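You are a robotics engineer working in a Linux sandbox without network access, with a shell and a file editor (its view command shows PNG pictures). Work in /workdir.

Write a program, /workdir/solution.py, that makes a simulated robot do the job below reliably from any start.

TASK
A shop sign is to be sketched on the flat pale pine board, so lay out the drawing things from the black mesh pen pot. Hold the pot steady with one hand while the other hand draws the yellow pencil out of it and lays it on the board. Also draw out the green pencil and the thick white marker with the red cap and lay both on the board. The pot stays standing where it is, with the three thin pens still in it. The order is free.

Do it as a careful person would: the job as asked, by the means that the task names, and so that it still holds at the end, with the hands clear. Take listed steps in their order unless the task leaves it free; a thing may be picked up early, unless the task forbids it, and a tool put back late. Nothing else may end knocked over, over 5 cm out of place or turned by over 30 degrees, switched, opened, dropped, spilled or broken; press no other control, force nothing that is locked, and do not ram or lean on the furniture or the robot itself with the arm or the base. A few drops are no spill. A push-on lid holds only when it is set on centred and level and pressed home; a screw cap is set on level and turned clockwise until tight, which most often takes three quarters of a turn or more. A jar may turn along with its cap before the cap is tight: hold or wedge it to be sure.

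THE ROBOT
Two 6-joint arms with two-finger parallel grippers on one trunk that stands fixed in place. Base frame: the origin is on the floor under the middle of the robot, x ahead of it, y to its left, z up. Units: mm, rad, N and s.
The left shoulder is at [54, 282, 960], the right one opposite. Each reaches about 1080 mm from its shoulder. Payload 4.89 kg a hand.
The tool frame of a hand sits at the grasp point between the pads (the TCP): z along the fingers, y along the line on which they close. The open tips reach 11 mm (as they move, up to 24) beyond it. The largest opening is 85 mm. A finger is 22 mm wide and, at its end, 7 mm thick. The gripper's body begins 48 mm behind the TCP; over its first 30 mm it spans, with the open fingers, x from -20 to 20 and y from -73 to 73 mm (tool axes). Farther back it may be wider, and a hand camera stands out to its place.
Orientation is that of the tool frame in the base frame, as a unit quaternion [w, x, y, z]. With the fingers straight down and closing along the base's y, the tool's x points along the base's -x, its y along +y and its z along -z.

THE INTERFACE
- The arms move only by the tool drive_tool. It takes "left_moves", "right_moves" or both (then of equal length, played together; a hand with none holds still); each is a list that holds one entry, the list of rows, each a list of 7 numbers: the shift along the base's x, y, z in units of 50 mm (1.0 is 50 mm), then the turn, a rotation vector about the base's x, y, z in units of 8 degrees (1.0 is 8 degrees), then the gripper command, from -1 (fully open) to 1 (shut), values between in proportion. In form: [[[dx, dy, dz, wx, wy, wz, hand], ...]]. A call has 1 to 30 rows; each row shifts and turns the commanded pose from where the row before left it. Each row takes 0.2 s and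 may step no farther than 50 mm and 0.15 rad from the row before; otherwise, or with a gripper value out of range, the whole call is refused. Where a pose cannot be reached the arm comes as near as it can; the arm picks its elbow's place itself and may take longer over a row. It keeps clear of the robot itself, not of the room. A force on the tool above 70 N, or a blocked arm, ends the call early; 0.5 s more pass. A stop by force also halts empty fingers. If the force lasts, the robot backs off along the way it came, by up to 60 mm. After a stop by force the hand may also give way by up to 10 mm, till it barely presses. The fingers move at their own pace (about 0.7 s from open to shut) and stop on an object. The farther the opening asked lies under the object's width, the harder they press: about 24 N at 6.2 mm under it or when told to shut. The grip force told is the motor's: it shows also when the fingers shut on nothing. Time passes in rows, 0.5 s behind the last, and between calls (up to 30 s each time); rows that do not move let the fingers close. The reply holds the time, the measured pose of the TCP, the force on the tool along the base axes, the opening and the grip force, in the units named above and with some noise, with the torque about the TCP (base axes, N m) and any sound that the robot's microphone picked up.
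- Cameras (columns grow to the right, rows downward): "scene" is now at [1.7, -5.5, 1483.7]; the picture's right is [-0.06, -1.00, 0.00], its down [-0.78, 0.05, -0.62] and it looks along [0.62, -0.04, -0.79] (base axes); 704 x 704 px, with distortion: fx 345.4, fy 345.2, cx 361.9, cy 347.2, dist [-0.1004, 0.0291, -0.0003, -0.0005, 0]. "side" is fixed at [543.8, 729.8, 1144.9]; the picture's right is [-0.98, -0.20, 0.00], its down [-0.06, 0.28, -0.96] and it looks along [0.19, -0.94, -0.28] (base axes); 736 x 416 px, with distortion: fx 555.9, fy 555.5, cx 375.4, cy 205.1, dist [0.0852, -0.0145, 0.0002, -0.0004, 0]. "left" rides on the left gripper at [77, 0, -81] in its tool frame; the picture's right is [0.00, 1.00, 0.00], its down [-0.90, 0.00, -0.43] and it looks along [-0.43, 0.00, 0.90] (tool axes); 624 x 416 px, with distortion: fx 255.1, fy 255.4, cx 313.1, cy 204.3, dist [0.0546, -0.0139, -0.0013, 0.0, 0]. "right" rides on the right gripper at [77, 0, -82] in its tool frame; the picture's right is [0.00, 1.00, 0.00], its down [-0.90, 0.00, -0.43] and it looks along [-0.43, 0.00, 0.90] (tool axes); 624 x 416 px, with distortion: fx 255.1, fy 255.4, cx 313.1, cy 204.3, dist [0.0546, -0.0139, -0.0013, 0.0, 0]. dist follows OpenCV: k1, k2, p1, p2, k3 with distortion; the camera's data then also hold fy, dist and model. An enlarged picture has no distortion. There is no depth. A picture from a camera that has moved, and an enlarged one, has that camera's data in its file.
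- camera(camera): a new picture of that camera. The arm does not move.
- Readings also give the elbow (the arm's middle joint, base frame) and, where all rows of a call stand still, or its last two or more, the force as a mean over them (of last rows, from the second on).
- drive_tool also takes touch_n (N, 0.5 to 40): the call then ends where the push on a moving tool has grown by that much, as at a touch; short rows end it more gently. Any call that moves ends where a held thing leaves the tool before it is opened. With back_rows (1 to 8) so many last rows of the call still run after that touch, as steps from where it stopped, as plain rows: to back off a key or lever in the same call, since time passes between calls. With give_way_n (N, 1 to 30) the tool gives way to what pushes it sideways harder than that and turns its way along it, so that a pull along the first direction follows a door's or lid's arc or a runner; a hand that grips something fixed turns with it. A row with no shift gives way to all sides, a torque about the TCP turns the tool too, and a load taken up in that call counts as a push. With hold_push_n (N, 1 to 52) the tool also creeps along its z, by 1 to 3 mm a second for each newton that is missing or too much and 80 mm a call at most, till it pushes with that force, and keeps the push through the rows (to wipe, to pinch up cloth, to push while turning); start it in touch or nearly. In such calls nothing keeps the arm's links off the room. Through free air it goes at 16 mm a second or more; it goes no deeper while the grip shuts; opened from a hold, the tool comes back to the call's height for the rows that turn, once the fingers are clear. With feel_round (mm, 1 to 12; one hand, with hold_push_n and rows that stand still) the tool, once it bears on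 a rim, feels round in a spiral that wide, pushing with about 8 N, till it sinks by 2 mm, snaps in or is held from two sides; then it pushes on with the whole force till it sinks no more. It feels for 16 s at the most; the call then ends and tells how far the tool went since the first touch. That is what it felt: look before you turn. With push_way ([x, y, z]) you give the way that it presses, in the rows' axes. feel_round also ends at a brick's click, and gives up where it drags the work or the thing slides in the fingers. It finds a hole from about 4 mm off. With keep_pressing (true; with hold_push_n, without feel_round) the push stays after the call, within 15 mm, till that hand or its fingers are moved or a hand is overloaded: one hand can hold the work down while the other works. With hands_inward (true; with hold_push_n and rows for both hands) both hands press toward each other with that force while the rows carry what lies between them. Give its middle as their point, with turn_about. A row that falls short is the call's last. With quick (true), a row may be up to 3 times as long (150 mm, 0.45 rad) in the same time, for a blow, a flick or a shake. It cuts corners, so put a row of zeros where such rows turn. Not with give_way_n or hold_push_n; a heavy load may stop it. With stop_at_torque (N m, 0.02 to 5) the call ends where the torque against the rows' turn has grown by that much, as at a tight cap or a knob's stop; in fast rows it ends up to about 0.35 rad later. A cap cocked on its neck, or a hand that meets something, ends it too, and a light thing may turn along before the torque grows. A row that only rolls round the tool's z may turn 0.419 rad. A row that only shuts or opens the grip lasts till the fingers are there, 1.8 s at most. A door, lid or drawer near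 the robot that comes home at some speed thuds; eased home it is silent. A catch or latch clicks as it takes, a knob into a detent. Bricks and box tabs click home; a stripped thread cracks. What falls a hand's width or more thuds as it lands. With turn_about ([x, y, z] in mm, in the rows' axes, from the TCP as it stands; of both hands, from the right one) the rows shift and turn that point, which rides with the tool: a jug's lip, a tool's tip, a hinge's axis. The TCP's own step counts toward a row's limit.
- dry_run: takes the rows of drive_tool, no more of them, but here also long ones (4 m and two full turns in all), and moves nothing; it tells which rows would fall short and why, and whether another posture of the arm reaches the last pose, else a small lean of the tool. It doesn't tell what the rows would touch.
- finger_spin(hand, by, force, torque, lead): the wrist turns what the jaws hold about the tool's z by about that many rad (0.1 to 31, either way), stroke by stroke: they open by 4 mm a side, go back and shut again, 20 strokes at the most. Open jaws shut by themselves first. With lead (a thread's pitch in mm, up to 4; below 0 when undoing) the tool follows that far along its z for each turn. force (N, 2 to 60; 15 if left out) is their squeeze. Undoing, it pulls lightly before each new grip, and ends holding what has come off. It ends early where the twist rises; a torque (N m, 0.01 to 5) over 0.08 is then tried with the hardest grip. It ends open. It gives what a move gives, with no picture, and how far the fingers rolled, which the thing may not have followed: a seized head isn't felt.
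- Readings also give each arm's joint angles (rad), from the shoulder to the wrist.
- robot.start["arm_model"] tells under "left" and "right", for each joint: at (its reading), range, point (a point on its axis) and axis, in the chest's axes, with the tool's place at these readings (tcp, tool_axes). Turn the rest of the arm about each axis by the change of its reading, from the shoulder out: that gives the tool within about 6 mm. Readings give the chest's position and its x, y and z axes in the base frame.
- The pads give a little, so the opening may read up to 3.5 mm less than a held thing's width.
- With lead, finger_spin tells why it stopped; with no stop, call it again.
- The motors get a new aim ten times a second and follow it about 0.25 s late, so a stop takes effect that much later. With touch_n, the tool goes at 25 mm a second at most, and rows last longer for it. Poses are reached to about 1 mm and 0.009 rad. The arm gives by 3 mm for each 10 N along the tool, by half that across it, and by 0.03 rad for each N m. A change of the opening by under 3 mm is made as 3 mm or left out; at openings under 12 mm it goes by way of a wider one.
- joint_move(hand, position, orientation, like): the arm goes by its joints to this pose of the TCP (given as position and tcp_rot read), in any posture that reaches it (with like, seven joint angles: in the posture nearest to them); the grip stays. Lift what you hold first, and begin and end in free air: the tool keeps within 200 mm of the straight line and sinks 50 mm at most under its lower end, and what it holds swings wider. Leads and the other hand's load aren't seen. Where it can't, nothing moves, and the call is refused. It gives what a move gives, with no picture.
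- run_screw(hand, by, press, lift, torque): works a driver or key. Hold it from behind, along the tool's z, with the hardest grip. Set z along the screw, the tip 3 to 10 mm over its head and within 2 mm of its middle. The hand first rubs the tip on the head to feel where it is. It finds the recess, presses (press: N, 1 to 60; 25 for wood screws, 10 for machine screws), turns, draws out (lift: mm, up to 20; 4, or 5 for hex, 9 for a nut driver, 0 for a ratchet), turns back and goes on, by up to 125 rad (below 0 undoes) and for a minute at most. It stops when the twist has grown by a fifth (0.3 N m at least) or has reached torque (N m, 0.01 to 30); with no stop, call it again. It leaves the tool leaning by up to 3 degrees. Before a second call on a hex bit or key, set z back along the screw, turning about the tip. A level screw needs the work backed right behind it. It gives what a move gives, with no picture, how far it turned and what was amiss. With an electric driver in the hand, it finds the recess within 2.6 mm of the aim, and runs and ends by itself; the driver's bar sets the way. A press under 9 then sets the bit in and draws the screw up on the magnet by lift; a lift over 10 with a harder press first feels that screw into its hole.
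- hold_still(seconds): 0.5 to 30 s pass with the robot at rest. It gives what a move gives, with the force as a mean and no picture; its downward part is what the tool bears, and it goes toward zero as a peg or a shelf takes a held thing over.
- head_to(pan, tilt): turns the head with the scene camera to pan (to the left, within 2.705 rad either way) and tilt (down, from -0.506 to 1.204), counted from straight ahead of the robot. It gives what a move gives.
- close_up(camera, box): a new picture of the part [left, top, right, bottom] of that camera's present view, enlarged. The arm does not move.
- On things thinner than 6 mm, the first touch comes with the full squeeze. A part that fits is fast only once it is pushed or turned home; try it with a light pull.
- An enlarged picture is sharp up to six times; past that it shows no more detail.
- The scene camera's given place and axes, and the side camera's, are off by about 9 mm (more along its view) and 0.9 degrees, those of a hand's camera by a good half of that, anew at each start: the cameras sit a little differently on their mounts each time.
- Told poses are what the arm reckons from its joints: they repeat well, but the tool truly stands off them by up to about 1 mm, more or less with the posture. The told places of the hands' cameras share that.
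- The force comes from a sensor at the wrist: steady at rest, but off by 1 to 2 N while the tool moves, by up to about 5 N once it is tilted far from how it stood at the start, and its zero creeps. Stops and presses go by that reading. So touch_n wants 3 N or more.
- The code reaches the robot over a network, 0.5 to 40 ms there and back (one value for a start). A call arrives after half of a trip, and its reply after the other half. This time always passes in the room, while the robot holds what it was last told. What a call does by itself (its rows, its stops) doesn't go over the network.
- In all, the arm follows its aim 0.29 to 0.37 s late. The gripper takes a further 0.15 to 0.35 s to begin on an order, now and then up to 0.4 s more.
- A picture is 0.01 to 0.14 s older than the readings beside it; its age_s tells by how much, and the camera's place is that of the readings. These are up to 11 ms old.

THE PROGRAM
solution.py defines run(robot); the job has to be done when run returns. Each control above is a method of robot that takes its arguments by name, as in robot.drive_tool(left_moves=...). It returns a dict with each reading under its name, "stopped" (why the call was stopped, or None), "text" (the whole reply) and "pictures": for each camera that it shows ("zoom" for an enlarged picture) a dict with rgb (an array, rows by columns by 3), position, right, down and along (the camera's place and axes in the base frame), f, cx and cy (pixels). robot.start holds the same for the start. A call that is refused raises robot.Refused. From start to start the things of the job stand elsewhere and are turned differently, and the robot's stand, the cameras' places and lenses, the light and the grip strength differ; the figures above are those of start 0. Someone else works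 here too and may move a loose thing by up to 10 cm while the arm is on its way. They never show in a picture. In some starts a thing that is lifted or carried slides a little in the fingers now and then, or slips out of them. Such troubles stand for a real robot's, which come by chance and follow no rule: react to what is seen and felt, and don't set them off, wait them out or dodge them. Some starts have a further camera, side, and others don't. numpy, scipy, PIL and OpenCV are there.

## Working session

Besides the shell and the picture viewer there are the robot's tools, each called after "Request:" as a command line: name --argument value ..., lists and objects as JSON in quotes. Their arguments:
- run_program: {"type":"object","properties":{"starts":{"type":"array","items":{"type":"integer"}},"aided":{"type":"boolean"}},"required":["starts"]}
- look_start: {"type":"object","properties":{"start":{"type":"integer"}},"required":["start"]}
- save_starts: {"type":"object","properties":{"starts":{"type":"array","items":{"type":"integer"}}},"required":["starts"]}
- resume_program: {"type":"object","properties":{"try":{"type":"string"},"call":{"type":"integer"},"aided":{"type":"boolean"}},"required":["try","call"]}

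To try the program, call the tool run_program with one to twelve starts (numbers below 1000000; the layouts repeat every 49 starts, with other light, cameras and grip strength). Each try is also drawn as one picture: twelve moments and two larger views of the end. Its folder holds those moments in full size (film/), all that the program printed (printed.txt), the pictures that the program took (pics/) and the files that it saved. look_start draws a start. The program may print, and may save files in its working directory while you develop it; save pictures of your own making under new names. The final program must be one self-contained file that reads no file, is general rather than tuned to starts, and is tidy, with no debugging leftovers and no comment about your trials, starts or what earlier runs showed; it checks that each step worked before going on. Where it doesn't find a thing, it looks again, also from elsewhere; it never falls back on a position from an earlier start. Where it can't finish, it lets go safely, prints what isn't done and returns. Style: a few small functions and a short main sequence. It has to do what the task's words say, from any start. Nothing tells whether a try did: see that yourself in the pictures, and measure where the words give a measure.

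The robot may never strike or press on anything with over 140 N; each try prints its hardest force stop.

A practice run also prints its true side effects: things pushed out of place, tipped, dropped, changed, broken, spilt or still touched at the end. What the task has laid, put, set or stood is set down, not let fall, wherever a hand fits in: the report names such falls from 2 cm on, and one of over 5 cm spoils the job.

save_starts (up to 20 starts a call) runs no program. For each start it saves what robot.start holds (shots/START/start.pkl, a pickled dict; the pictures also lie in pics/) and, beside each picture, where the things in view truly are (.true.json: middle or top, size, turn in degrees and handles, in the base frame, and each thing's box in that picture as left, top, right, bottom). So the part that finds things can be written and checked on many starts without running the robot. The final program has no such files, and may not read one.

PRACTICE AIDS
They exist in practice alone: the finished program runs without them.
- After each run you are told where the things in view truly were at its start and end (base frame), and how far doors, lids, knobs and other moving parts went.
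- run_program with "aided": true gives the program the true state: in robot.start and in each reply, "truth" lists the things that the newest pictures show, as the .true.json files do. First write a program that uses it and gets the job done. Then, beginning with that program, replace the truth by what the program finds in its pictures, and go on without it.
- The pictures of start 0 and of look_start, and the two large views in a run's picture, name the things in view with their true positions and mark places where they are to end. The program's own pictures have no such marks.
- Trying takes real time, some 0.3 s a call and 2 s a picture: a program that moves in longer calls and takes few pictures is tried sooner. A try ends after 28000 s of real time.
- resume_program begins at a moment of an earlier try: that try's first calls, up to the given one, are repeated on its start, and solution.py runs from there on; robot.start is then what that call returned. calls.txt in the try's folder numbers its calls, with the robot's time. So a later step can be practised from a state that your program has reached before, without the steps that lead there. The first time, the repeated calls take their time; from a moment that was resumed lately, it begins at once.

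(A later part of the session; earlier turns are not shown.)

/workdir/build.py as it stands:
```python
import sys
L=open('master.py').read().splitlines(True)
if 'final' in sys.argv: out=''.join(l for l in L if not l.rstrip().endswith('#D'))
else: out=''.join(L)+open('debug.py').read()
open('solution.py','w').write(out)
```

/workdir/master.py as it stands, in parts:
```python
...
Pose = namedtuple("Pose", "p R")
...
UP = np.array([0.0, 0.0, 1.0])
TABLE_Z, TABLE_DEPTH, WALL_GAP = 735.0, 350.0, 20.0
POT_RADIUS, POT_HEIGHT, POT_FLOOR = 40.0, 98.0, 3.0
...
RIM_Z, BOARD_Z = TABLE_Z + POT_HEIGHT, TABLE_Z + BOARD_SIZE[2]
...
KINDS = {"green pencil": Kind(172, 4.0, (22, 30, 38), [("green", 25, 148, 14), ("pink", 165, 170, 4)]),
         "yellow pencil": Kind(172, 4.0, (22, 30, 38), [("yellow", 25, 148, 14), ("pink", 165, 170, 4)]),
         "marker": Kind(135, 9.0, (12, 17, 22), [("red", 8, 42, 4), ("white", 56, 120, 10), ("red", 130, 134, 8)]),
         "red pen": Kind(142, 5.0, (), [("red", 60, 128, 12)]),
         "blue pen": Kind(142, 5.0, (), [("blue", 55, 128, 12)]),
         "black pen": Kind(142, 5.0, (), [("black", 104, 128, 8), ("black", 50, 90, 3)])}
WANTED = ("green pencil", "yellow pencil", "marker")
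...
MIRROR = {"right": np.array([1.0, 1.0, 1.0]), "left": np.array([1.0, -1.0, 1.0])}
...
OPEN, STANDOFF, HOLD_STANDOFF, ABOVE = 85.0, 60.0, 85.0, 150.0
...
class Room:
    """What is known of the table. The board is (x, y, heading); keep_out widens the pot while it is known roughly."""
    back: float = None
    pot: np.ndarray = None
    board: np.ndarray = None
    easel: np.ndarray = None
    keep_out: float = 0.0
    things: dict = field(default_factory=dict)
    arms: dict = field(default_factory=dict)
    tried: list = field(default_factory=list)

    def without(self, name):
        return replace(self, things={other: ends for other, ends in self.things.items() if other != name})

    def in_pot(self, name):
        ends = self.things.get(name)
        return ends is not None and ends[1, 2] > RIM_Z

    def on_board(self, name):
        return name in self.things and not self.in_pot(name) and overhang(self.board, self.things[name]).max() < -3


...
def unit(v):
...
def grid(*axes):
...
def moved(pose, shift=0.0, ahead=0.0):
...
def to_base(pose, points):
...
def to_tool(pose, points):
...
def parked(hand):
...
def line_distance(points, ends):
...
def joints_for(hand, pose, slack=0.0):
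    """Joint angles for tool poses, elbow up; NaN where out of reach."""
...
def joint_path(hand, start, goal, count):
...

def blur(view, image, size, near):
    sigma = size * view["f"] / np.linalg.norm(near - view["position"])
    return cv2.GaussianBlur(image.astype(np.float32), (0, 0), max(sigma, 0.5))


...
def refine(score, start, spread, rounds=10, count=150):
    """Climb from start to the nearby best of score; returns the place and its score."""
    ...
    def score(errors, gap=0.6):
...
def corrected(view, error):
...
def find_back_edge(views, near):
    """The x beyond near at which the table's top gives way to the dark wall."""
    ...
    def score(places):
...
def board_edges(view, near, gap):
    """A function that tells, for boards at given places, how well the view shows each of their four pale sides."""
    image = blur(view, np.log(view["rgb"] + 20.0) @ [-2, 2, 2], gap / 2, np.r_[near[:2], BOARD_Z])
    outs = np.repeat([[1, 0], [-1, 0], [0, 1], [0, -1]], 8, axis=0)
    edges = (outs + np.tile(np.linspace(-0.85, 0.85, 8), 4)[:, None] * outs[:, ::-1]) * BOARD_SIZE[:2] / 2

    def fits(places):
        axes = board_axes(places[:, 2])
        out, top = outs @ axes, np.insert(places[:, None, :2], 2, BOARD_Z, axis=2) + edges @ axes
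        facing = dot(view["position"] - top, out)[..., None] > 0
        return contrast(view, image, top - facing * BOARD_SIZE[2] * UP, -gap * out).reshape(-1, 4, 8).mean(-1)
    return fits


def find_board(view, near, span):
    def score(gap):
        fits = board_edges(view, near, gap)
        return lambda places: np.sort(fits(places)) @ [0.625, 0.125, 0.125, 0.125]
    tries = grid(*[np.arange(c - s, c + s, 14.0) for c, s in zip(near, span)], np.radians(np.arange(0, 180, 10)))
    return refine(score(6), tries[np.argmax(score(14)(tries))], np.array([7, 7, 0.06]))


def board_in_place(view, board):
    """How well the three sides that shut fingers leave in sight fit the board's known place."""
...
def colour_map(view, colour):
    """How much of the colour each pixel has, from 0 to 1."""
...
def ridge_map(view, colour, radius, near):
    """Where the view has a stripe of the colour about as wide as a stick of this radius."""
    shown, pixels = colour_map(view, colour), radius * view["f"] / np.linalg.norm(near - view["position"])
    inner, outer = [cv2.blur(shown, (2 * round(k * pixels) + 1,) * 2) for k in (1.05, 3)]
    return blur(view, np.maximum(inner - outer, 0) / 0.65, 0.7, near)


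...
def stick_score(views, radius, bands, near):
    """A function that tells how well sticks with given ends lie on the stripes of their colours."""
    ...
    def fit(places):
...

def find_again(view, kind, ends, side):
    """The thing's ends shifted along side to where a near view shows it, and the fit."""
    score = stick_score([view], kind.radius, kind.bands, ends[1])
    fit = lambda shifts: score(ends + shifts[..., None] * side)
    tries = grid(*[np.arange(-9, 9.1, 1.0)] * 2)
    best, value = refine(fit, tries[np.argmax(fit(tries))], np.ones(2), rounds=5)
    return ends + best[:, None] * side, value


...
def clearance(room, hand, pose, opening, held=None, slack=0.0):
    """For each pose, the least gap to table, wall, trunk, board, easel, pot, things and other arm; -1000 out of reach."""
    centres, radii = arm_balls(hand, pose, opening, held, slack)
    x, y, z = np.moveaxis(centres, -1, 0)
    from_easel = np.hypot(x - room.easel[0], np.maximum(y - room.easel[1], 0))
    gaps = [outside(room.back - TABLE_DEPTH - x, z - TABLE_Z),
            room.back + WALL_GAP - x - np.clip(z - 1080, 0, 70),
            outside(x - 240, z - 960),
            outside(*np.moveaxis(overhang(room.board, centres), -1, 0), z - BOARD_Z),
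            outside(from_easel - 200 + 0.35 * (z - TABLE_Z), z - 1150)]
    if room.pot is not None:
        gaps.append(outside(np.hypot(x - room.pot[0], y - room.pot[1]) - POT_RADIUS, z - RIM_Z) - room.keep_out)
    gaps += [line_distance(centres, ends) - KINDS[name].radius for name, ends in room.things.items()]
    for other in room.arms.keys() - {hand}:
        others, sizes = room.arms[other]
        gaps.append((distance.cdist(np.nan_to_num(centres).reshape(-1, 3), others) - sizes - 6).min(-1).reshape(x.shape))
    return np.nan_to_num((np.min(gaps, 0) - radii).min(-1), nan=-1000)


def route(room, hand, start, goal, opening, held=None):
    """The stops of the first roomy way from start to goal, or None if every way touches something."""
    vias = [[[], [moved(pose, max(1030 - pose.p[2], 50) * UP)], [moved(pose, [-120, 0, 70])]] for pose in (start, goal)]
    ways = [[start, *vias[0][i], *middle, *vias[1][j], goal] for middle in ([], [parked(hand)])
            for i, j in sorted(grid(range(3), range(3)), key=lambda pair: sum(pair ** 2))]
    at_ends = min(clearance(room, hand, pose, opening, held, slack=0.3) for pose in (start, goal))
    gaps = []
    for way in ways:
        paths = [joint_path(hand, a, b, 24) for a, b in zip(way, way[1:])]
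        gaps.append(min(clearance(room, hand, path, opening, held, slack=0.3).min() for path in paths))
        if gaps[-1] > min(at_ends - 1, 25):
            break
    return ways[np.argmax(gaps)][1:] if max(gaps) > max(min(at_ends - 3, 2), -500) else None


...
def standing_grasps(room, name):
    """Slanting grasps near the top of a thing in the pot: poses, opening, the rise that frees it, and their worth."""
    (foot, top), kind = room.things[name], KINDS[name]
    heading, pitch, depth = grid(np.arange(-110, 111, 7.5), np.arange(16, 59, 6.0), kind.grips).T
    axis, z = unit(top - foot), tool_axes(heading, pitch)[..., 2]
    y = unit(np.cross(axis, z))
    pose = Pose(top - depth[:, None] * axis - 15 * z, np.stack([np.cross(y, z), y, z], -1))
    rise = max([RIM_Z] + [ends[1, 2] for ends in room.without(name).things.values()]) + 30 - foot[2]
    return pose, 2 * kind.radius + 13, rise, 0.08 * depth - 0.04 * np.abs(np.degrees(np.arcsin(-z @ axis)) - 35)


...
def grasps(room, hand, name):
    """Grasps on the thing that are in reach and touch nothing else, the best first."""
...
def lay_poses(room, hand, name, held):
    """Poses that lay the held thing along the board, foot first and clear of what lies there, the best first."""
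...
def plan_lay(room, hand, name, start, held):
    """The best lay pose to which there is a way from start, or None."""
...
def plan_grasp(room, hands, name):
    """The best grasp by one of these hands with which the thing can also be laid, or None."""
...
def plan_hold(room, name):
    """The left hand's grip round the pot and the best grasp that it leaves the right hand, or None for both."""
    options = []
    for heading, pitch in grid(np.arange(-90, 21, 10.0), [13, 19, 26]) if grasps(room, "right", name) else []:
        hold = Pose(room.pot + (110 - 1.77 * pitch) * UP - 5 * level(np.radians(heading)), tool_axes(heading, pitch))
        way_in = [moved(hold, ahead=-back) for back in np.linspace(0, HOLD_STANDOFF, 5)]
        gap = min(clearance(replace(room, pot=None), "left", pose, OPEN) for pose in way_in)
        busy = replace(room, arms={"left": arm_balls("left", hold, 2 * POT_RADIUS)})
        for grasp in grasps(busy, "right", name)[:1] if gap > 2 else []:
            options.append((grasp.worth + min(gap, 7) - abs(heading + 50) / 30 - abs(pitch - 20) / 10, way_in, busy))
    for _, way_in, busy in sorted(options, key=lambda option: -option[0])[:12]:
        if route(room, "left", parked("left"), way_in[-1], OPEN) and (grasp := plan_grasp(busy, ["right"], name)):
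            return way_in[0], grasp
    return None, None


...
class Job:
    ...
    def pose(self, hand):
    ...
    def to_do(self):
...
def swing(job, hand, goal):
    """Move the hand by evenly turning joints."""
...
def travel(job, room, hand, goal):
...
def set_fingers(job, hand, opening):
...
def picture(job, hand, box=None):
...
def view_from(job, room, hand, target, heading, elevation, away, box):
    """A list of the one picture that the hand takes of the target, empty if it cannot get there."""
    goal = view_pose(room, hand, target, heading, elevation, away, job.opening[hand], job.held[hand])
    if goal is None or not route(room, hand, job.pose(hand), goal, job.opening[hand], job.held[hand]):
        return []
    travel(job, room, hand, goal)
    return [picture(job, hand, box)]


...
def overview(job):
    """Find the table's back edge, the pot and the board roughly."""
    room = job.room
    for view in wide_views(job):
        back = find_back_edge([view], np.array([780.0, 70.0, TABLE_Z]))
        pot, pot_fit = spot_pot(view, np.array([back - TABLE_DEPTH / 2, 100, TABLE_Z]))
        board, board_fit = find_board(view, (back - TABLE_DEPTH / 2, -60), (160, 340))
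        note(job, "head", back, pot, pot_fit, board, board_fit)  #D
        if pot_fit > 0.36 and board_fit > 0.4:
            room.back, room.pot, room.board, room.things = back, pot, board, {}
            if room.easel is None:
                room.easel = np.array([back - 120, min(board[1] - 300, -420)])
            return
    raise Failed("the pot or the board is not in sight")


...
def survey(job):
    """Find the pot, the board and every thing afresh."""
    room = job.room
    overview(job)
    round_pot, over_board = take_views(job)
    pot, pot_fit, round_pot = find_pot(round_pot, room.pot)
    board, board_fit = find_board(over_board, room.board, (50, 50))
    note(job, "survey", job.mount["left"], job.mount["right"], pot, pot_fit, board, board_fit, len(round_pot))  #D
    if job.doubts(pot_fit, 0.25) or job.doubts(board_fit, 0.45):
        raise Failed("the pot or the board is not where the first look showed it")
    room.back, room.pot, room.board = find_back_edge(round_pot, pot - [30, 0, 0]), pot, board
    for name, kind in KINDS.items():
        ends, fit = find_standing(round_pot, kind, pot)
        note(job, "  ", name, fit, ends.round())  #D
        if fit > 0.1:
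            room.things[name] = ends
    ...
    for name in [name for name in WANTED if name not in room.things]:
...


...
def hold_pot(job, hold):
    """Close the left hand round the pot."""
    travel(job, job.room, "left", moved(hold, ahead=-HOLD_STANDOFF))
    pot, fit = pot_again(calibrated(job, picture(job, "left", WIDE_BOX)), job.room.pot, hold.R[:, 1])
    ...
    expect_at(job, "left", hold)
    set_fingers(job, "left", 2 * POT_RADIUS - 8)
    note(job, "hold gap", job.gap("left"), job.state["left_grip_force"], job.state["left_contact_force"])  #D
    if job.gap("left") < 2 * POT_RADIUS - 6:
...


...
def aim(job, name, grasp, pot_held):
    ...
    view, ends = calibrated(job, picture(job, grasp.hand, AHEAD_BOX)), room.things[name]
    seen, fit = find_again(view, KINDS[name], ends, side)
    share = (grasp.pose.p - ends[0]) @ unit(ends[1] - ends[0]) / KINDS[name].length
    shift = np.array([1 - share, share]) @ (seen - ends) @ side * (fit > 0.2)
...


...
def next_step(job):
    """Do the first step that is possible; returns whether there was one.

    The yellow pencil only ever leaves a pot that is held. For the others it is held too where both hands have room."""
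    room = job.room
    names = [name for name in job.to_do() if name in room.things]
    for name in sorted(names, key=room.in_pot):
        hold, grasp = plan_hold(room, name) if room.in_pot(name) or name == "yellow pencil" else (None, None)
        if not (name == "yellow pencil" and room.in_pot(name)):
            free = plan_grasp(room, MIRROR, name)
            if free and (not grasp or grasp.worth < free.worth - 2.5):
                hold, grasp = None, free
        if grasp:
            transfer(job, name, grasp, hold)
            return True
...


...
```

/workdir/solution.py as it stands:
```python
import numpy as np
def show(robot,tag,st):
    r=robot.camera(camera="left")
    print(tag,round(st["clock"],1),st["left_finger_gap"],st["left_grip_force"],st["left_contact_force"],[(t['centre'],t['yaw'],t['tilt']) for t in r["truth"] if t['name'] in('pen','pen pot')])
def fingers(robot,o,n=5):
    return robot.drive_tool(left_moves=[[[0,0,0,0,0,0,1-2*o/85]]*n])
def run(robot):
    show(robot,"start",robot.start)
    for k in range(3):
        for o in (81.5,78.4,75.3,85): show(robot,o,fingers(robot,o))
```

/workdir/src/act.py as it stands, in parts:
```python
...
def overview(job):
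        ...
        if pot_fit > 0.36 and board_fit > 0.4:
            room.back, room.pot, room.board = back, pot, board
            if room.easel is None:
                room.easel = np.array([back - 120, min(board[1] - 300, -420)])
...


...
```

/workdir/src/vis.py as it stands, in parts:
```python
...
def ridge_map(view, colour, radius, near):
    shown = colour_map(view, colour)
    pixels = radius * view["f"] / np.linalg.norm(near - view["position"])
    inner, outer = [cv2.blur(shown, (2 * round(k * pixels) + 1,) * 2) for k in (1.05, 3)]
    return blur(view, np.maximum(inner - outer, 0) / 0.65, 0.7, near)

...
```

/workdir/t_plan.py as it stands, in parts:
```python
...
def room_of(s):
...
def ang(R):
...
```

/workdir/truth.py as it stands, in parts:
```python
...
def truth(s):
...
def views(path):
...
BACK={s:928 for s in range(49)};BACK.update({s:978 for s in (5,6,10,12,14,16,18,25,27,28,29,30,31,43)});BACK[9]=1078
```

View /workdir/pics/m.png

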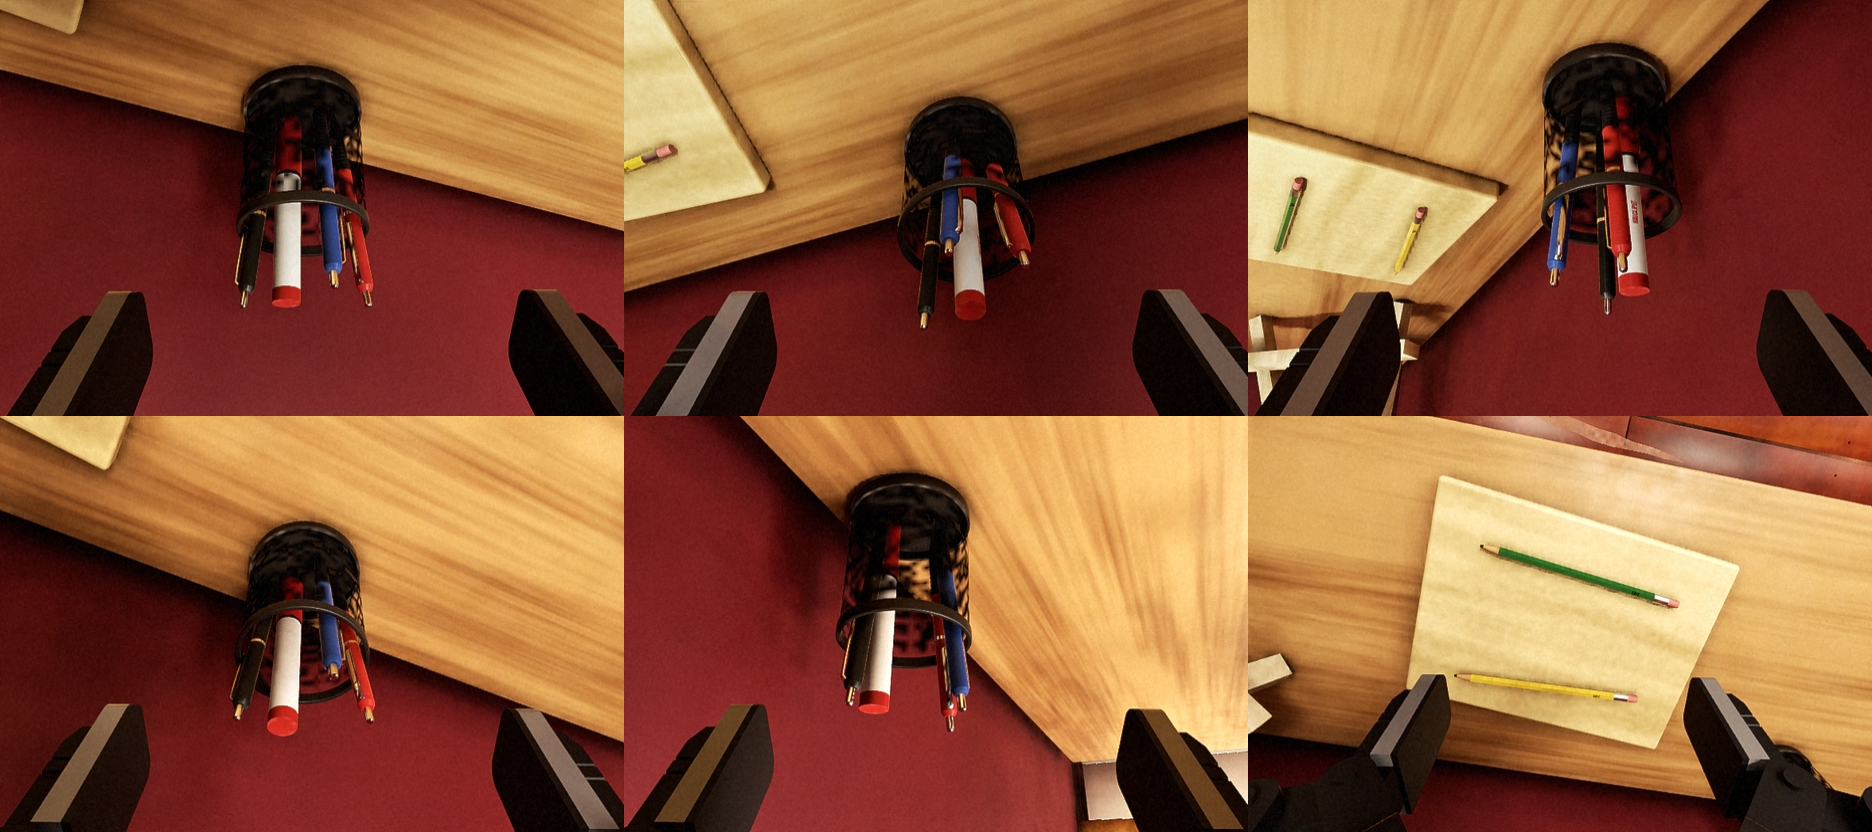

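```bash
cd /workdir && cat > t_43.py <<'E'
from t_plan import *
r=room_of(43);r.pot=np.array([928.5,171.28,735]);r.board=np.array([796.01,-93.05,1.46])
r.things={k:np.array(v,float) for k,v in {'marker':[[942.0,168.0,738.0],[946.0,168.0,873.0]],'red pen':[[922.0,191.0,738.0],[912.0,205.0,879.0]],'blue pen':[[909.0,175.0,738.0],[891.0,173.0,879.0]],'black pen':[[934.0,149.0,738.0],[944.0,141.0,879.0]],'green pencil':[[731.0,-170.0,759.0],[750.0,1.0,759.0]],'yellow pencil':[[854.0,-183.0,759.0],[849.0,-11.0,759.0]]}.items()}
for hand in MIRROR:
  G=grasps(r,hand,'marker');print(hand,len(G))
  for g in G[:20]:
    held=to_tool(g.pose,r.things['marker'])
    print(ang(g.pose.R),g.pose.p,round(g.worth,1),len(lay_poses(r,hand,'marker',held)),plan_lay(r,hand,'marker',moved(g.pose,g.rise*UP),held) is not None,route(r,hand,parked(hand),moved(g.pose,ahead=-60),g.opening) is not None)
E
python3 t_43.py
```

```text
right 0
left 1
-42/46 [937.96 175.04 871.8 ] 0.7 74 True True
```

```bash
cd /workdir && python3 - <<'E'
import re
s=open('master.py').read()
s=s.replace('''    image = blur(view, np.log(view["rgb"] + 20.0) @ [-2, 2, 2], gap / 2, np.r_[near[:2], BOARD_Z])
''','''    near = np.r_[near[:2], BOARD_Z]
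    pale = ndimage.grey_opening(cv2.blur(np.log(view["rgb"] + 20.0) @ [-2, 2, 2], (3, 3)), 2 * round(pixels(view, 12, near)) + 1)
    image = blur(view, pale, gap / 2, near)
''')
s=s.replace('''def blur(view, image, size, near):
    sigma = size * view["f"] / np.linalg.norm(near - view["position"])
    return cv2.GaussianBlur(image.astype(np.float32), (0, 0), max(sigma, 0.5))
''','''def pixels(view, size, near):
    return size * view["f"] / np.linalg.norm(near - view["position"])


def blur(view, image, size, near):
    return cv2.GaussianBlur(image.astype(np.float32), (0, 0), max(pixels(view, size, near), 0.5))
''')
s=s.replace('''    shown, pixels = colour_map(view, colour), radius * view["f"] / np.linalg.norm(near - view["position"])
    inner, outer = [cv2.blur(shown, (2 * round(k * pixels) + 1,) * 2) for k in (1.05, 3)]
''','''    shown = colour_map(view, colour)
    inner, outer = [cv2.blur(shown, (2 * round(pixels(view, k * radius, near)) + 1,) * 2) for k in (1.05, 3)]
''')
s=s.replace('''    return refine(score(6), tries[np.argmax(score(14)(tries))], np.array([7, 7, 0.06]))
''','''    fine = score(6)
    return max((refine(fine, start, np.array([7, 7, 0.06])) for start in tries[np.argsort(-score(14)(tries))[:8]]),
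               key=lambda found: found[1])
''')
open('master.py','w').write(s)
E
cat > t_bd.py <<'E'
from master import *
from truth import *
import sys
np.set_printoptions(suppress=True,precision=2,linewidth=200)
for d in sorted(glob.glob('runs/01[12]_*')):
    s=int(d.split('start')[1]);t=truth(s%49);B=np.r_[t['board']['centre'][:2],np.radians(t['board']['yaw']+90)]
    V=views(d);out=[];hd=[];ip=[]
    for i,v in enumerate(V):
        p=v['pic']
        if 'tool' not in p:
            if len(hd)>4: continue
            b,f=find_board(p,(BACK[s%49]-175,-60),(160,340));hd.append((int(np.linalg.norm(b[:2]-B[:2])),round(f,2)));last=b
        elif 'take_views' in v['tag'] and p['hand']=='right' and (i+1==len(V) or 'take_views' not in V[i+1]['tag']):
            b,f=find_board(p,last,(50,50));out.append((int(np.linalg.norm(b[:2]-B[:2])),round(f,2)))
        elif 'carry' in v['tag'] and p['rgb'].shape[0]==416:
            ip.append([round(board_in_place(p,B+d),2) for d in ([0,0,0],[50,0,0],[-50,0,0],[0,50,0],[0,-50,0])])
    print(s,'head',' '.join(f'{a}:{b}' for a,b in hd),'| hand',' '.join(f'{a}:{b}' for a,b in out),'| inplace',' '.join(f'{a[0]}/{max(a[1:])}' for a in ip))
E
time python3 t_bd.py
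```

```text
1 head 16:0.87 14:0.74 14:0.74 14:0.74 | hand  | inplace 
10 head 16:0.96 16:0.95 16:0.95 16:0.95 | hand  | inplace 
11 head 16:0.95 16:0.96 | hand  | inplace 
2 head 1:0.84 1:0.66 1:0.66 2:0.66 | hand  | inplace 
4 head 12:0.76 12:0.69 12:0.69 12:0.7 | hand  | inplace 
5 head 17:0.95 17:0.96 17:0.95 17:0.95 17:0.96 | hand  | inplace 
6 head 9:0.88 9:0.88 10:0.79 10:0.79 | hand  | inplace 
7 head 25:0.93 25:0.78 26:0.76 25:0.75 | hand  | inplace 
8 head 12:0.95 12:0.94 11:0.86 11:0.85 11:0.78 | hand  | inplace 
9 head 12:0.89 12:0.75 11:0.76 11:0.75 | hand  | inplace 
11 head 16:0.96 17:0.94 16:0.95 16:0.95 16:0.95 | hand 6:0.88 6:0.87 6:0.89 6:0.88 6:0.88 | inplace 0.5299999713897705/0.4300000071525574 0.5299999713897705/0.3400000035762787 0.550000011920929/0.4699999988079071 0.47999998927116394/0.41999998688697815
32 head 14:0.88 14:0.85 14:0.84 14:0.84 14:0.85 | hand 9:0.87 9:0.85 9:0.87 9:0.84 9:0.84 | inplace 0.7200000286102295/0.07999999821186066 0.7799999713897705/0.4399999976158142 0.5899999737739563/0.18000000715255737
42 head 34:0.98 34:0.98 34:0.98 34:0.98 34:0.97 | hand 7:0.82 6:0.82 6:0.84 6:0.82 6:0.83 7:0.82 6:0.81 | inplace 0.6399999856948853/0.14000000059604645 0.6600000262260437/0.03999999910593033 0.6700000166893005/0.10999999940395355
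43 head 15:0.82 15:0.81 17:0.69 17:0.69 17:0.7 | hand 4:0.79 4:0.77 4:0.75 4:0.76 4:0.76 4:0.8 4:0.77 | inplace 0.47999998927116394/0.4099999964237213 0.3400000035762787/0.46000000834465027
45 head 1:0.95 1:0.94 1:0.94 1:0.94 1:0.94 | hand 7:0.76 6:0.71 6:0.71 6:0.69 8:0.7 | inplace 0.6200000047683716/0.47999998927116394 0.5199999809265137/0.5 0.6000000238418579/0.5799999833106995
48 head 26:0.93 26:0.92 26:0.92 26:0.92 26:0.92 | hand 5:0.77 5:0.77 5:0.78 5:0.75 5:0.79 5:0.79 | inplace 0.6100000143051147/0.5199999809265137
real	0m22.264s
user	0m21.077s
sys	0m1.341s
```

```bash
cd /workdir && cat > t_bd2.py <<'E'
from master import *
import master
from truth import *
import re
go=ndimage.grey_opening
for d in sorted(glob.glob('runs/012_*')):
    s=int(d.split('start')[1]);t=truth(s%49);B=np.r_[t['board']['centre'][:2],np.radians(t['board']['yaw']+90)]
    l=[x for x in open(d+'/log.txt') if 'survey' in x][0];m=[np.array(eval(x)) for x in re.findall(r'\[[^\]]*,[^\]]*\]',l)[:2]];m=dict(left=m[0],right=m[1])
    for mode in (0,1):
      ndimage.grey_opening=go if mode else (lambda a,b:a)
      ip=[]
      for v in views(d):
        p=v['pic']
        if 'carry' in v['tag'] and p['rgb'].shape[0]==416:
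            p['tool']=Pose(*p['tool']);p=corrected(p,m[p['hand']])
            ip.append([float(board_in_place(p,B+d)) for d in [[0,0,0]]+[k*np.array([np.cos(a),np.sin(a),0]) for k in(50,) for a in np.arange(0,6.2,0.785)]])
      print(s,mode,' '.join(f'{a[0]:.2f}/{max(a[1:]):.2f}/{np.median(a[1:]):.2f}' for a in ip))
E
time python3 t_bd2.py
```

```text
11 0 0.71/0.42/0.08 0.75/0.32/0.02 0.55/0.41/0.06 0.63/0.37/0.06
11 1 0.53/0.46/0.06 0.52/0.37/0.01 0.57/0.45/0.05 0.54/0.41/0.06
32 0 0.72/0.22/0.02 0.74/0.35/0.06 0.59/0.22/0.01
32 1 0.73/0.11/0.00 0.75/0.45/0.00 0.59/0.15/0.01
42 0 0.70/0.13/0.05 0.60/0.10/0.02 0.65/0.37/0.04
42 1 0.64/0.11/0.01 0.58/0.13/0.00 0.66/0.14/0.00
43 0 0.68/0.46/0.09 0.59/0.44/0.22
43 1 0.48/0.41/0.09 0.54/0.37/0.20
45 0 0.83/0.37/0.07 0.72/0.75/0.03 0.61/0.62/0.02
45 1 0.67/0.51/0.05 0.71/0.61/0.02 0.60/0.57/0.01
48 0 0.69/0.39/0.19
48 1 0.62/0.45/0.22
real	0m5.289s
user	0m4.965s
sys	0m0.524s
```

```bash
cd /workdir && python3 - <<'E'
s=open('master.py').read()
def rep(a,b):
    global s
    assert s.count(a)==1,(s.count(a),a)
    s=s.replace(a,b)
rep('''    """What is known of the table. The board is (x, y, heading); keep_out widens the pot while it is known roughly."""
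''','''    """What is known of the table. The board is (x, y, heading).

    keep_out widens the pot while it is known roughly; brush is how far the fingers may push loose things aside."""
''')
rep('''    keep_out: float = 0.0
''','''    keep_out: float = 0.0
    brush: float = 0.0
''')
rep('''    gaps += [line_distance(centres, ends) - KINDS[name].radius for name, ends in room.things.items()]
''','''    for name, (foot, top) in room.things.items():
        gaps.append(line_distance(centres, [foot, top - 3 * unit(top - foot)]) - KINDS[name].radius + room.brush)
''')
rep('''np.arange(-110, 111, 7.5), np.arange(16, 59, 6.0), kind.grips).T''','''np.arange(-110, 111, 5.0), np.arange(14, 63, 4.0), kind.grips).T''')
rep('''room.without(name).things.values()]) + 30 - foot[2]''','''room.without(name).things.values()]) + 22 - foot[2]''')
rep('''def find_again(view, kind, ends, side):
    """The thing's ends shifted along side to where a near view shows it, and the fit."""
    score = stick_score([view], kind.radius, kind.bands, ends[1])
''','''def find_again(view, kind, ends, side, hidden):
    """The thing's ends shifted along side to where a near view shows it beyond its hidden length, and the fit."""
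    bands = [(colour, max(first, hidden), last, weight) for colour, first, last, weight in kind.bands if last > hidden]
    score = stick_score([view], kind.radius, bands, ends[1])
''')
rep('''    seen, fit = find_again(view, KINDS[name], ends, side)
''','''    seen, fit = find_again(view, KINDS[name], ends, side, POT_HEIGHT * room.in_pot(name))
''')
rep('''    if goal is None or not route(room, hand, job.pose(hand), goal, job.opening[hand], job.held[hand]):
        return []
    travel(job, room, hand, goal)
    return [picture(job, hand, box)]
''','''    stops = goal and route(room, hand, job.pose(hand), goal, job.opening[hand], job.held[hand])
    for stop in stops or []:
        swing(job, hand, stop)
    return [picture(job, hand, box)] if stops else []
''')
rep('''            room.back, room.pot, room.board, room.things = back, pot, board, {}
''','''            room.back, room.pot, room.board = back, pot, board
''')
rep('''    room.back, room.pot, room.board = find_back_edge(round_pot, pot - [30, 0, 0]), pot, board
''','''    room.back, room.pot, room.board, room.things = find_back_edge(round_pot, pot - [30, 0, 0]), pot, board, {}
''')
rep('''    """Close the left hand round the pot."""
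''','''    """Close the left hand round the pot, in small steps so as not to jolt the pens."""
''')
rep('''    set_fingers(job, "left", 2 * POT_RADIUS - 8)
''','''    for opening in np.linspace(OPEN, 2 * POT_RADIUS - 8, 5)[1:]:
        set_fingers(job, "left", opening)
''')
rep('''    """Do the first step that is possible; returns whether there was one.

    The yellow pencil only ever leaves a pot that is held. For the others it is held too where both hands have room."""
    room = job.room
    names = [name for name in job.to_do() if name in room.things]
    for name in sorted(names, key=room.in_pot):
        hold, grasp = plan_hold(room, name) if room.in_pot(name) or name == "yellow pencil" else (None, None)
        if not (name == "yellow pencil" and room.in_pot(name)):
            free = plan_grasp(room, MIRROR, name)
            if free and (not grasp or grasp.worth < free.worth - 2.5):
                hold, grasp = None, free
        if grasp:
''','''    """Do the first step that is possible; returns whether there was one.

    The yellow pencil only ever leaves a pot that is held."""
    room = job.room
    room.brush = 1.5 * job.failures
    names = [name for name in job.to_do() if name in room.things]
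    for name in sorted(names, key=room.in_pot):
        hold, grasp = plan_hold(room, name) if name == "yellow pencil" else (None, None)
        if not grasp and not (name == "yellow pencil" and room.in_pot(name)):
            grasp = plan_grasp(room, MIRROR, name)
        if grasp:
''')
open('master.py','w').write(s)
E
python3 t_43.py; cat > t_all.py <<'E'
from t_plan import *
for s in map(int,sys.argv[1:]):
    r=room_of(s);t=time.time();out=[]
    for n in WANTED:
        if n=='yellow pencil': h,g=plan_hold(r,n)
        else: g=plan_grasp(r,MIRROR,n)
        if g is None: out.append('NONE');continue
        gap=min(clearance(r.without(n),g.hand,moved(g.pose,ahead=-b),g.opening) for b in (0,10,20,32,45,60))
        held=to_tool(g.pose,r.things[n]);top=moved(g.pose,g.rise*UP);goal=plan_lay(r,g.hand,n,top,held)
        way=[top]+route(r.without(n),g.hand,top,moved(goal,150*UP),8,held)
        mid=np.vstack([to_base(joint_path(g.hand,a,b,20),held).mean(1) for a,b in zip(way,way[1:])])
        out.append(f'{g.hand[0]} {ang(g.pose.R)} gap {gap:.1f} w {g.worth:.1f} n{len(way)-1} front {mid[:,0].min()-r.back+350:.0f} z {mid[:,2].max():.0f}')
        r.things[n]=to_base(goal,held)
    print(s,' | '.join(out),f'{time.time()-t:.0f}s',flush=True)
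E
(python3 t_all.py $(seq 0 2 48) > a0.txt & python3 t_all.py $(seq 1 2 48) > a1.txt; wait); sort -n a0.txt a1.txt
```

```text
right 0
left 3
-45/46 [938.28 175.37 871.8 ] 1.6 74 True True
-45/50 [938.68 174.82 867.5 ] 1.1 77 True True
-65/38 [940.65 178.71 870.24] 0.8 71 True True
Still running in the background as job /tmp/bash_jobs.1000/98337060432f (pid 4120).
```

```bash
cd /workdir && sort -n a0.txt a1.txt; nproc; top -bn1 | head -12
```

```text
0 l -15/30 gap 12.6 w 14.0 n1 front 177 z 1016 | r 35/46 gap 12.1 w 13.1 n2 front 69 z 1036 | l -25/26 gap 8.0 w 10.8 n2 front 123 z 1019 40s
1 r 40/30 gap 12.6 w 14.0 n2 front 190 z 1016 | r 30/42 gap 13.4 w 12.7 n2 front 116 z 1056 | r 30/26 gap 8.0 w 10.8 n2 front 153 z 1019 41s
2 r 95/30 gap 12.6 w 14.0 n2 front 84 z 1066 | r 85/42 gap 13.4 w 12.7 n3 front 91 z 1036 | r 85/26 gap 8.0 w 10.8 n2 front 71 z 1019 41s
3 l -30/30 gap 12.0 w 14.0 n1 front 104 z 1016 | r 100/30 gap 9.2 w 13.2 n2 front 45 z 1036 | l -40/30 gap 7.7 w 10.8 n2 front 100 z 1019 41s
4 l 5/46 gap 10.8 w 12.8 n1 front 136 z 1016 | r 15/30 gap 8.7 w 12.9 n2 front 244 z 1036 | l 25/62 gap 12.1 w 9.2 n1 front 190 z 969 40s
5 l -105/38 gap 11.6 w 13.0 n1 front 88 z 1016 | r 20/30 gap 11.0 w 13.7 n2 front 26 z 1036 | r 45/62 gap 12.2 w 9.3 n1 front 67 z 969 39s
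6 r -10/50 gap 11.7 w 13.0 n1 front 100 z 1016 | r 95/46 gap 14.4 w 13.0 n2 front 40 z 1036 | r 10/62 gap 12.6 w 9.4 n1 front 70 z 969 42s
7 l 40/42 gap 14.6 w 12.7 n2 front 211 z 1016 | r 25/30 gap 11.4 w 13.8 n2 front 101 z 1036 | l 70/62 gap 11.7 w 8.7 n2 front 156 z 1039 40s
8 r 110/30 gap 12.8 w 14.0 n2 front 153 z 1029 | r 95/42 gap 13.2 w 12.6 n2 front 22 z 1056 | r 100/30 gap 7.7 w 10.8 n1 front 133 z 969 43s
9 l -100/30 gap 12.8 w 14.0 n2 front 64 z 1016 | r 55/30 gap 11.6 w 13.9 n2 front 60 z 1036 | l -110/30 gap 7.7 w 10.8 n2 front 52 z 1019 45s
10 l -35/50 gap 11.9 w 13.0 n1 front 130 z 1016 | r 80/50 gap 13.3 w 12.9 n2 front 17 z 1056 | l -15/62 gap 12.1 w 9.2 n1 front 126 z 969 48s
11 l -105/30 gap 12.8 w 14.0 n3 front 61 z 1066 | r 50/30 gap 11.6 w 13.9 n2 front 79 z 1036 | l -110/14 gap 8.2 w 10.4 n3 front -18 z 1039 31s
12 l -30/50 gap 12.3 w 13.0 n2 front 102 z 1016 | r 65/42 gap 5.9 w 11.5 n2 front 110 z 1056 | l -50/62 gap 12.2 w 9.3 n2 front 46 z 988 42s
13 r 30/30 gap 12.1 w 14.0 n2 front 229 z 1066 | r 15/42 gap 13.3 w 12.7 n2 front 117 z 1056 | r 20/14 gap 9.9 w 10.8 n3 front 173 z 1019 39s
14 l -50/30 gap 12.1 w 14.0 n1 front 156 z 1016 | r 80/30 gap 9.3 w 13.2 n2 front 184 z 1036 | l -60/14 gap 9.9 w 10.8 n2 front 181 z 1019 47s
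15 l -20/50 gap 11.8 w 13.0 n1 front 137 z 1016 | r 80/46 gap 14.0 w 12.8 n2 front 94 z 1056 | l 0/62 gap 13.0 w 9.5 n1 front 128 z 969 44s
16 r -5/42 gap 10.3 w 12.8 n1 front 171 z 1016 | r 80/50 gap 13.8 w 12.9 n2 front 117 z 1056 | r 0/62 gap 13.0 w 9.5 n1 front 144 z 969 42s
17 l -110/30 gap 9.8 w 13.3 n2 front -167 z 1023 | r 25/30 gap 11.4 w 13.8 n2 front 63 z 1036 | r 75/62 gap 12.2 w 9.3 n2 front 102 z 1019 42s
18 l -30/30 gap 12.3 w 14.0 n1 front 171 z 1016 | r 15/34 gap 14.9 w 11.7 n2 front 59 z 1056 | l -40/18 gap 9.6 w 10.8 n2 front 115 z 1019 36s
19 l -110/30 gap 11.7 w 13.9 n2 front 97 z 1016 | r 40/30 gap 11.6 w 13.9 n2 front 79 z 1036 | l 85/62 gap 13.0 w 9.5 n2 front 114 z 1019 40s
20 r 30/30 gap 12.8 w 14.0 n1 front 158 z 1016 | r 80/46 gap 12.2 w 13.1 n2 front 98 z 1056 | r 20/30 gap 7.7 w 10.8 n1 front 177 z 969 47s
21 r 95/30 gap 12.6 w 14.0 n2 front 130 z 1016 | r 85/42 gap 13.4 w 12.7 n2 front 124 z 1036 | r 85/26 gap 8.0 w 10.8 n2 front 117 z 1019 42s
22 l -30/30 gap 12.6 w 14.0 n2 front 156 z 1016 | r 20/46 gap 12.1 w 13.1 n2 front 193 z 1036 | l -40/26 gap 8.0 w 10.8 n2 front 185 z 1019 45s
23 r -40/50 gap 11.7 w 13.0 n1 front 194 z 1016 | r 65/46 gap 14.4 w 13.0 n2 front 56 z 1056 | l -20/34 gap 5.5 w 8.3 n1 front 188 z 969 46s
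24 r -5/50 gap 11.8 w 13.0 n1 front 112 z 1016 | r 100/62 gap 12.4 w 13.1 n2 front 50 z 1036 | r 15/62 gap 13.0 w 9.5 n1 front 83 z 969 37s
25 l 0/50 gap 11.9 w 13.0 n1 front 231 z 1016 | r -5/30 gap 10.8 w 13.6 n2 front 137 z 1036 | l 20/62 gap 12.5 w 9.4 n1 front 184 z 969 41s
27 l -110/30 gap 10.9 w 13.7 n2 front 68 z 1066 | r 35/30 gap 11.7 w 13.9 n2 front 42 z 1036 | l -85/62 gap 7.1 w 9.4 n2 front 79 z 1019 41s
2
top - 22:53:53 up  4:21,  0 users,  load average: 2.12, 1.81, 1.00
Tasks: 85 total, 3 running, 82 sleep, 0 d-sleep, 0 stopped, 0 zombie
%Cpu(s): 90.5 us,  9.5 sy,  0.0 ni,  0.0 id,  0.0 wa,  0.0 hi,  0.0 si,  0.0 st 
MiB Mem :   3984.7 total,   3253.4 free,    622.0 used,    333.8 buff/cache     
MiB Swap:      0.0 total,      0.0 free,      0.0 used.   3362.7 avail Mem 

  PID USER      PR  NI    VIRT    RES    SHR S  %CPU  %MEM     TIME+ COMMAND
 4128 agent     20   0  519152 130204  44396 R 102.1   3.2   9:31.79 python3.13
 4131 agent     20   0  519168 130156  44412 R  92.3   3.2   9:33.00 python3.13
    1 root      10 -10   65592  13360   9900 S   0.0   0.3   0:46.28 process_a+
    2 root      20   0       0      0      0 S   0.0   0.0   0:00.00 kthreadd
    3 root      20   0       0      0      0 S   0.0   0.0   0:00.00 pool_work+
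```

```bash
cd /workdir && kill -- -$(cat /tmp/bash_jobs.1000/98337060432f/pid); python3 - <<'E'
s=open('master.py').read()
def rep(a,b):
    global s
    assert s.count(a)==1,(s.count(a),a)
    s=s.replace(a,b)
rep('''        gaps.append(min(clearance(room, hand, path, opening, held, slack=0.3).min() for path in paths))
''','''        gaps.append(min(clearance(room, hand, path, opening, held, slack=0.3).min() for path in paths))
        if held is not None:
            over_table = min(to_base(path, held).mean(1)[:, 0].min() for path in paths) - room.back + TABLE_DEPTH
            gaps[-1] = min(gaps[-1], 12 + max(over_table, 0) / 6)
''')
rep('''    """The stops of the first roomy way from start to goal, or None if every way touches something."""
''','''    """The stops of a roomy way from start to goal that keeps what is held over the table, or None if all touch something."""
''')
rep('''    options = []
    for heading, pitch in grid(np.arange(-90, 21, 10.0), [13, 19, 26]) if grasps(room, "right", name) else []:
''','''    options, found = [], grasps(room, "right", name)[:400]
    for heading, pitch in grid(np.arange(-90, 21, 10.0), [13, 19, 26]) if found else []:
''')
open('master.py','w').write(s)
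E
grep -n "def grasps" -A 14 master.py
```

```text
521:def grasps(room, hand, name):
522-    """Grasps on the thing that are in reach and touch nothing else, the best first."""
523-    pose, opening, rise, worth = (standing_grasps if room.in_pot(name) else lying_grasps)(room, name)
524-    last = pose if room.in_pot(name) else moved(pose, 6 * UP)
525-    stages = [(moved(last, ahead=-back), opening) for back in (0, 10, 20, 32, 45, STANDOFF)]
526-    stages += [(last, 2 * KINDS[name].radius), (moved(pose, rise * UP), opening)]
527-    gap = np.min([clearance(room.without(name), hand, *stage) for stage in stages], 0)
528-    worth = worth + np.minimum(gap, 5) + 0.3 * np.minimum(gap, 12) + 4 * np.minimum(joints_for(hand, pose)[:, 2], 0.6)
529-    worth -= 6 * sum(np.exp(-8 * np.sum((pose.R - R) ** 2, (1, 2))) for R in room.tried)
530-    return [Grasp(hand, Pose(pose.p[i], pose.R[i]), opening, rise, worth[i]) for i in np.argsort(-worth) if gap[i] > -2]
531-
532-
533-def lay_poses(room, hand, name, held):
534-    """Poses that lay the held thing along the board, foot first and clear of what lies there, the best first."""
535-    radius, top, rest = KINDS[name].radius, unit(held[1] - held[0]), room.without(name)
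```

```bash
cd /workdir && python3 - <<'E'
s=open('master.py').read()
def rep(a,b):
    global s
    assert s.count(a)==1,(s.count(a),a)
    s=s.replace(a,b)
rep('''    options, found = [], grasps(room, "right", name)[:400]
    for heading, pitch in grid(np.arange(-90, 21, 10.0), [13, 19, 26]) if found else []:
''','''    options = []
    for heading, pitch in grid(np.arange(-90, 21, 10.0), [13, 19, 26]):
''')
rep('''    gap = np.min([clearance(room.without(name), hand, *stage) for stage in stages], 0)
    worth = worth + np.minimum(gap, 5) + 0.3 * np.minimum(gap, 12) + 4 * np.minimum(joints_for(hand, pose)[:, 2], 0.6)
''','''    bend = joints_for(hand, pose)[:, 2]
    gap = np.where(np.isnan(bend), -1000, 12.0)
    for (p, R), width in stages:
        free = gap > -2
        gap[free] = np.minimum(gap[free], clearance(room.without(name), hand, Pose(p[free], R[free]), width))
    worth = worth + np.minimum(gap, 5) + 0.3 * gap + 4 * np.minimum(bend, 0.6)
''')
open('master.py','w').write(s)
E
(timeout 550 python3 t_all.py $(seq 26 2 48) 10 8 > a0.txt & timeout 550 python3 t_all.py $(seq 29 2 48) 17 11 5 > a1.txt; wait); sort -n a0.txt a1.txt
```

```text
5 l -105/38 gap 11.6 w 13.0 n1 front 88 z 1016 | r 20/30 gap 11.0 w 13.7 n2 front 26 z 1036 | r 45/62 gap 12.2 w 9.3 n1 front 67 z 969 18s
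8 r 110/30 gap 12.8 w 14.0 n2 front 153 z 1029 | r 95/42 gap 13.2 w 12.6 n2 front 91 z 1034 | r 100/30 gap 7.7 w 10.8 n1 front 133 z 969 13s
10 l -35/50 gap 11.9 w 13.0 n1 front 130 z 1016 | r 80/50 gap 13.3 w 12.9 n2 front 122 z 1019 | l -15/62 gap 12.1 w 9.2 n1 front 126 z 969 13s
11 l -105/30 gap 12.8 w 14.0 n3 front 61 z 1066 | r 50/30 gap 11.6 w 13.9 n2 front 79 z 1036 | l -110/14 gap 8.2 w 10.4 n3 front -18 z 1039 16s
17 l -110/30 gap 9.8 w 13.3 n3 front -11 z 1086 | r 25/30 gap 11.4 w 13.8 n2 front 63 z 1036 | r 75/62 gap 12.2 w 9.3 n2 front 102 z 1019 22s
26 r 45/30 gap 12.6 w 14.0 n2 front 70 z 1066 | r 95/46 gap 12.1 w 13.1 n3 front 117 z 1036 | r 35/26 gap 8.0 w 10.8 n2 front 83 z 1019 21s
28 l -90/30 gap 10.1 w 13.4 n3 front 49 z 1086 | r 50/30 gap 11.7 w 13.9 n2 front 189 z 1036 | l -70/62 gap 7.1 w 9.4 n3 front 117 z 1039 18s
29 l -110/34 gap 11.3 w 13.1 n1 front 152 z 1016 | r 5/30 gap 11.3 w 13.8 n2 front 91 z 1036 | r 50/62 gap 12.2 w 9.3 n1 front 133 z 969 21s
30 l -95/30 gap 11.1 w 13.1 n2 front 73 z 1086 | r 20/30 gap 11.7 w 13.9 n2 front 153 z 1036 | l -100/62 gap 7.1 w 9.4 n3 front 9 z 1019 15s
31 r 85/30 gap 12.1 w 14.0 n2 front 163 z 1016 | r 70/42 gap 13.3 w 12.7 n2 front 55 z 1036 | r 75/14 gap 9.9 w 10.8 n1 front 109 z 969 14s
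32 l -65/30 gap 12.8 w 14.0 n2 front 76 z 1016 | NONE | l -75/30 gap 7.7 w 10.8 n2 front 137 z 1068 3s
33 l 110/30 gap 10.4 w 13.5 n1 front 152 z 1016 | r 85/42 gap 13.1 w 12.7 n2 front 128 z 1014 | l 110/34 gap 8.1 w 10.8 n1 front 128 z 969 9s
34 l -90/30 gap 9.2 w 13.2 n2 front 81 z 1086 | r 30/30 gap 11.4 w 13.8 n2 front 162 z 1036 | l -90/62 gap 6.7 w 9.3 n3 front 52 z 1019 24s
35 l -60/34 gap 10.5 w 12.9 n3 front 62 z 1086 | r 35/30 gap 11.6 w 13.9 n2 front 251 z 1036 | r 80/30 gap 5.5 w 7.1 n2 front 115 z 1010 17s
36 l -15/30 gap 12.6 w 14.0 n1 front 127 z 1016 | r 35/46 gap 12.1 w 13.1 n2 front 207 z 1036 | l -25/26 gap 8.0 w 10.8 n2 front 168 z 1019 20s
37 r 15/30 gap 11.4 w 12.2 n2 front 40 z 1016 | r 65/46 gap 13.5 w 12.5 n2 front 166 z 1056 | l -15/58 gap 11.0 w 9.0 n1 front 216 z 969 6s
38 l -80/30 gap 11.1 w 13.1 n2 front 119 z 1086 | r 35/30 gap 11.7 w 13.9 n2 front 163 z 1036 | l 80/62 gap 12.5 w 9.4 n2 front 132 z 1039 22s
39 r 40/30 gap 12.6 w 14.0 n2 front 66 z 1016 | r 90/46 gap 12.1 w 13.1 n3 front 102 z 1036 | r 30/26 gap 8.0 w 10.8 n2 front 81 z 1019 18s
40 l -110/38 gap 11.6 w 13.0 n3 front 90 z 1066 | r 15/30 gap 10.8 w 13.6 n2 front 39 z 1036 | r 35/62 gap 12.1 w 9.2 n1 front 79 z 969 16s
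41 l -90/30 gap 12.6 w 14.0 n2 front 129 z 1016 | r 65/30 gap 11.4 w 13.8 n2 front 146 z 1036 | l -100/22 gap 9.2 w 10.7 n2 front 81 z 1039 20s
42 l 65/42 gap 10.7 w 13.1 n2 front 50 z 1016 | NONE | l 55/38 gap 5.5 w 10.6 n2 front 100 z 998 2s
43 l 5/38 gap 12.1 w 12.7 n3 front 104 z 1086 | r 40/30 gap 11.7 w 13.9 n2 front 112 z 1036 | l -40/46 gap -0.1 w 2.8 n1 front 168 z 969 11s
44 l -85/30 gap 12.1 w 14.0 n3 front 13 z 1086 | r 65/30 gap 11.6 w 13.9 n2 front 123 z 1015 | l -95/14 gap 9.9 w 10.8 n3 front 57 z 1019 26s
45 l -40/34 gap 14.2 w 12.8 n2 front 165 z 1016 | r 45/30 gap 11.6 w 13.9 n2 front 143 z 1036 | l -40/50 gap 1.2 w 4.3 n2 front 154 z 1039 9s
46 r 30/30 gap 12.8 w 14.0 n2 front 63 z 1066 | r 80/46 gap 12.2 w 13.1 n2 front 166 z 1036 | r 20/30 gap 7.7 w 10.8 n3 front 117 z 1019 21s
47 l -100/38 gap 11.6 w 13.0 n3 front 66 z 1086 | r 5/26 gap 11.4 w 13.7 n2 front 124 z 1036 | r 45/62 gap 12.1 w 9.2 n2 front 165 z 1019 18s
48 l -25/26 gap 5.9 w 10.0 n1 front 108 z 1016 | r 10/30 gap 11.6 w 13.9 n2 front 204 z 1036 | r 55/34 gap 5.5 w 8.9 n2 front 163 z 1039 14s
```

```bash
cd /workdir && python3 build.py
```

```text
(no output)
```

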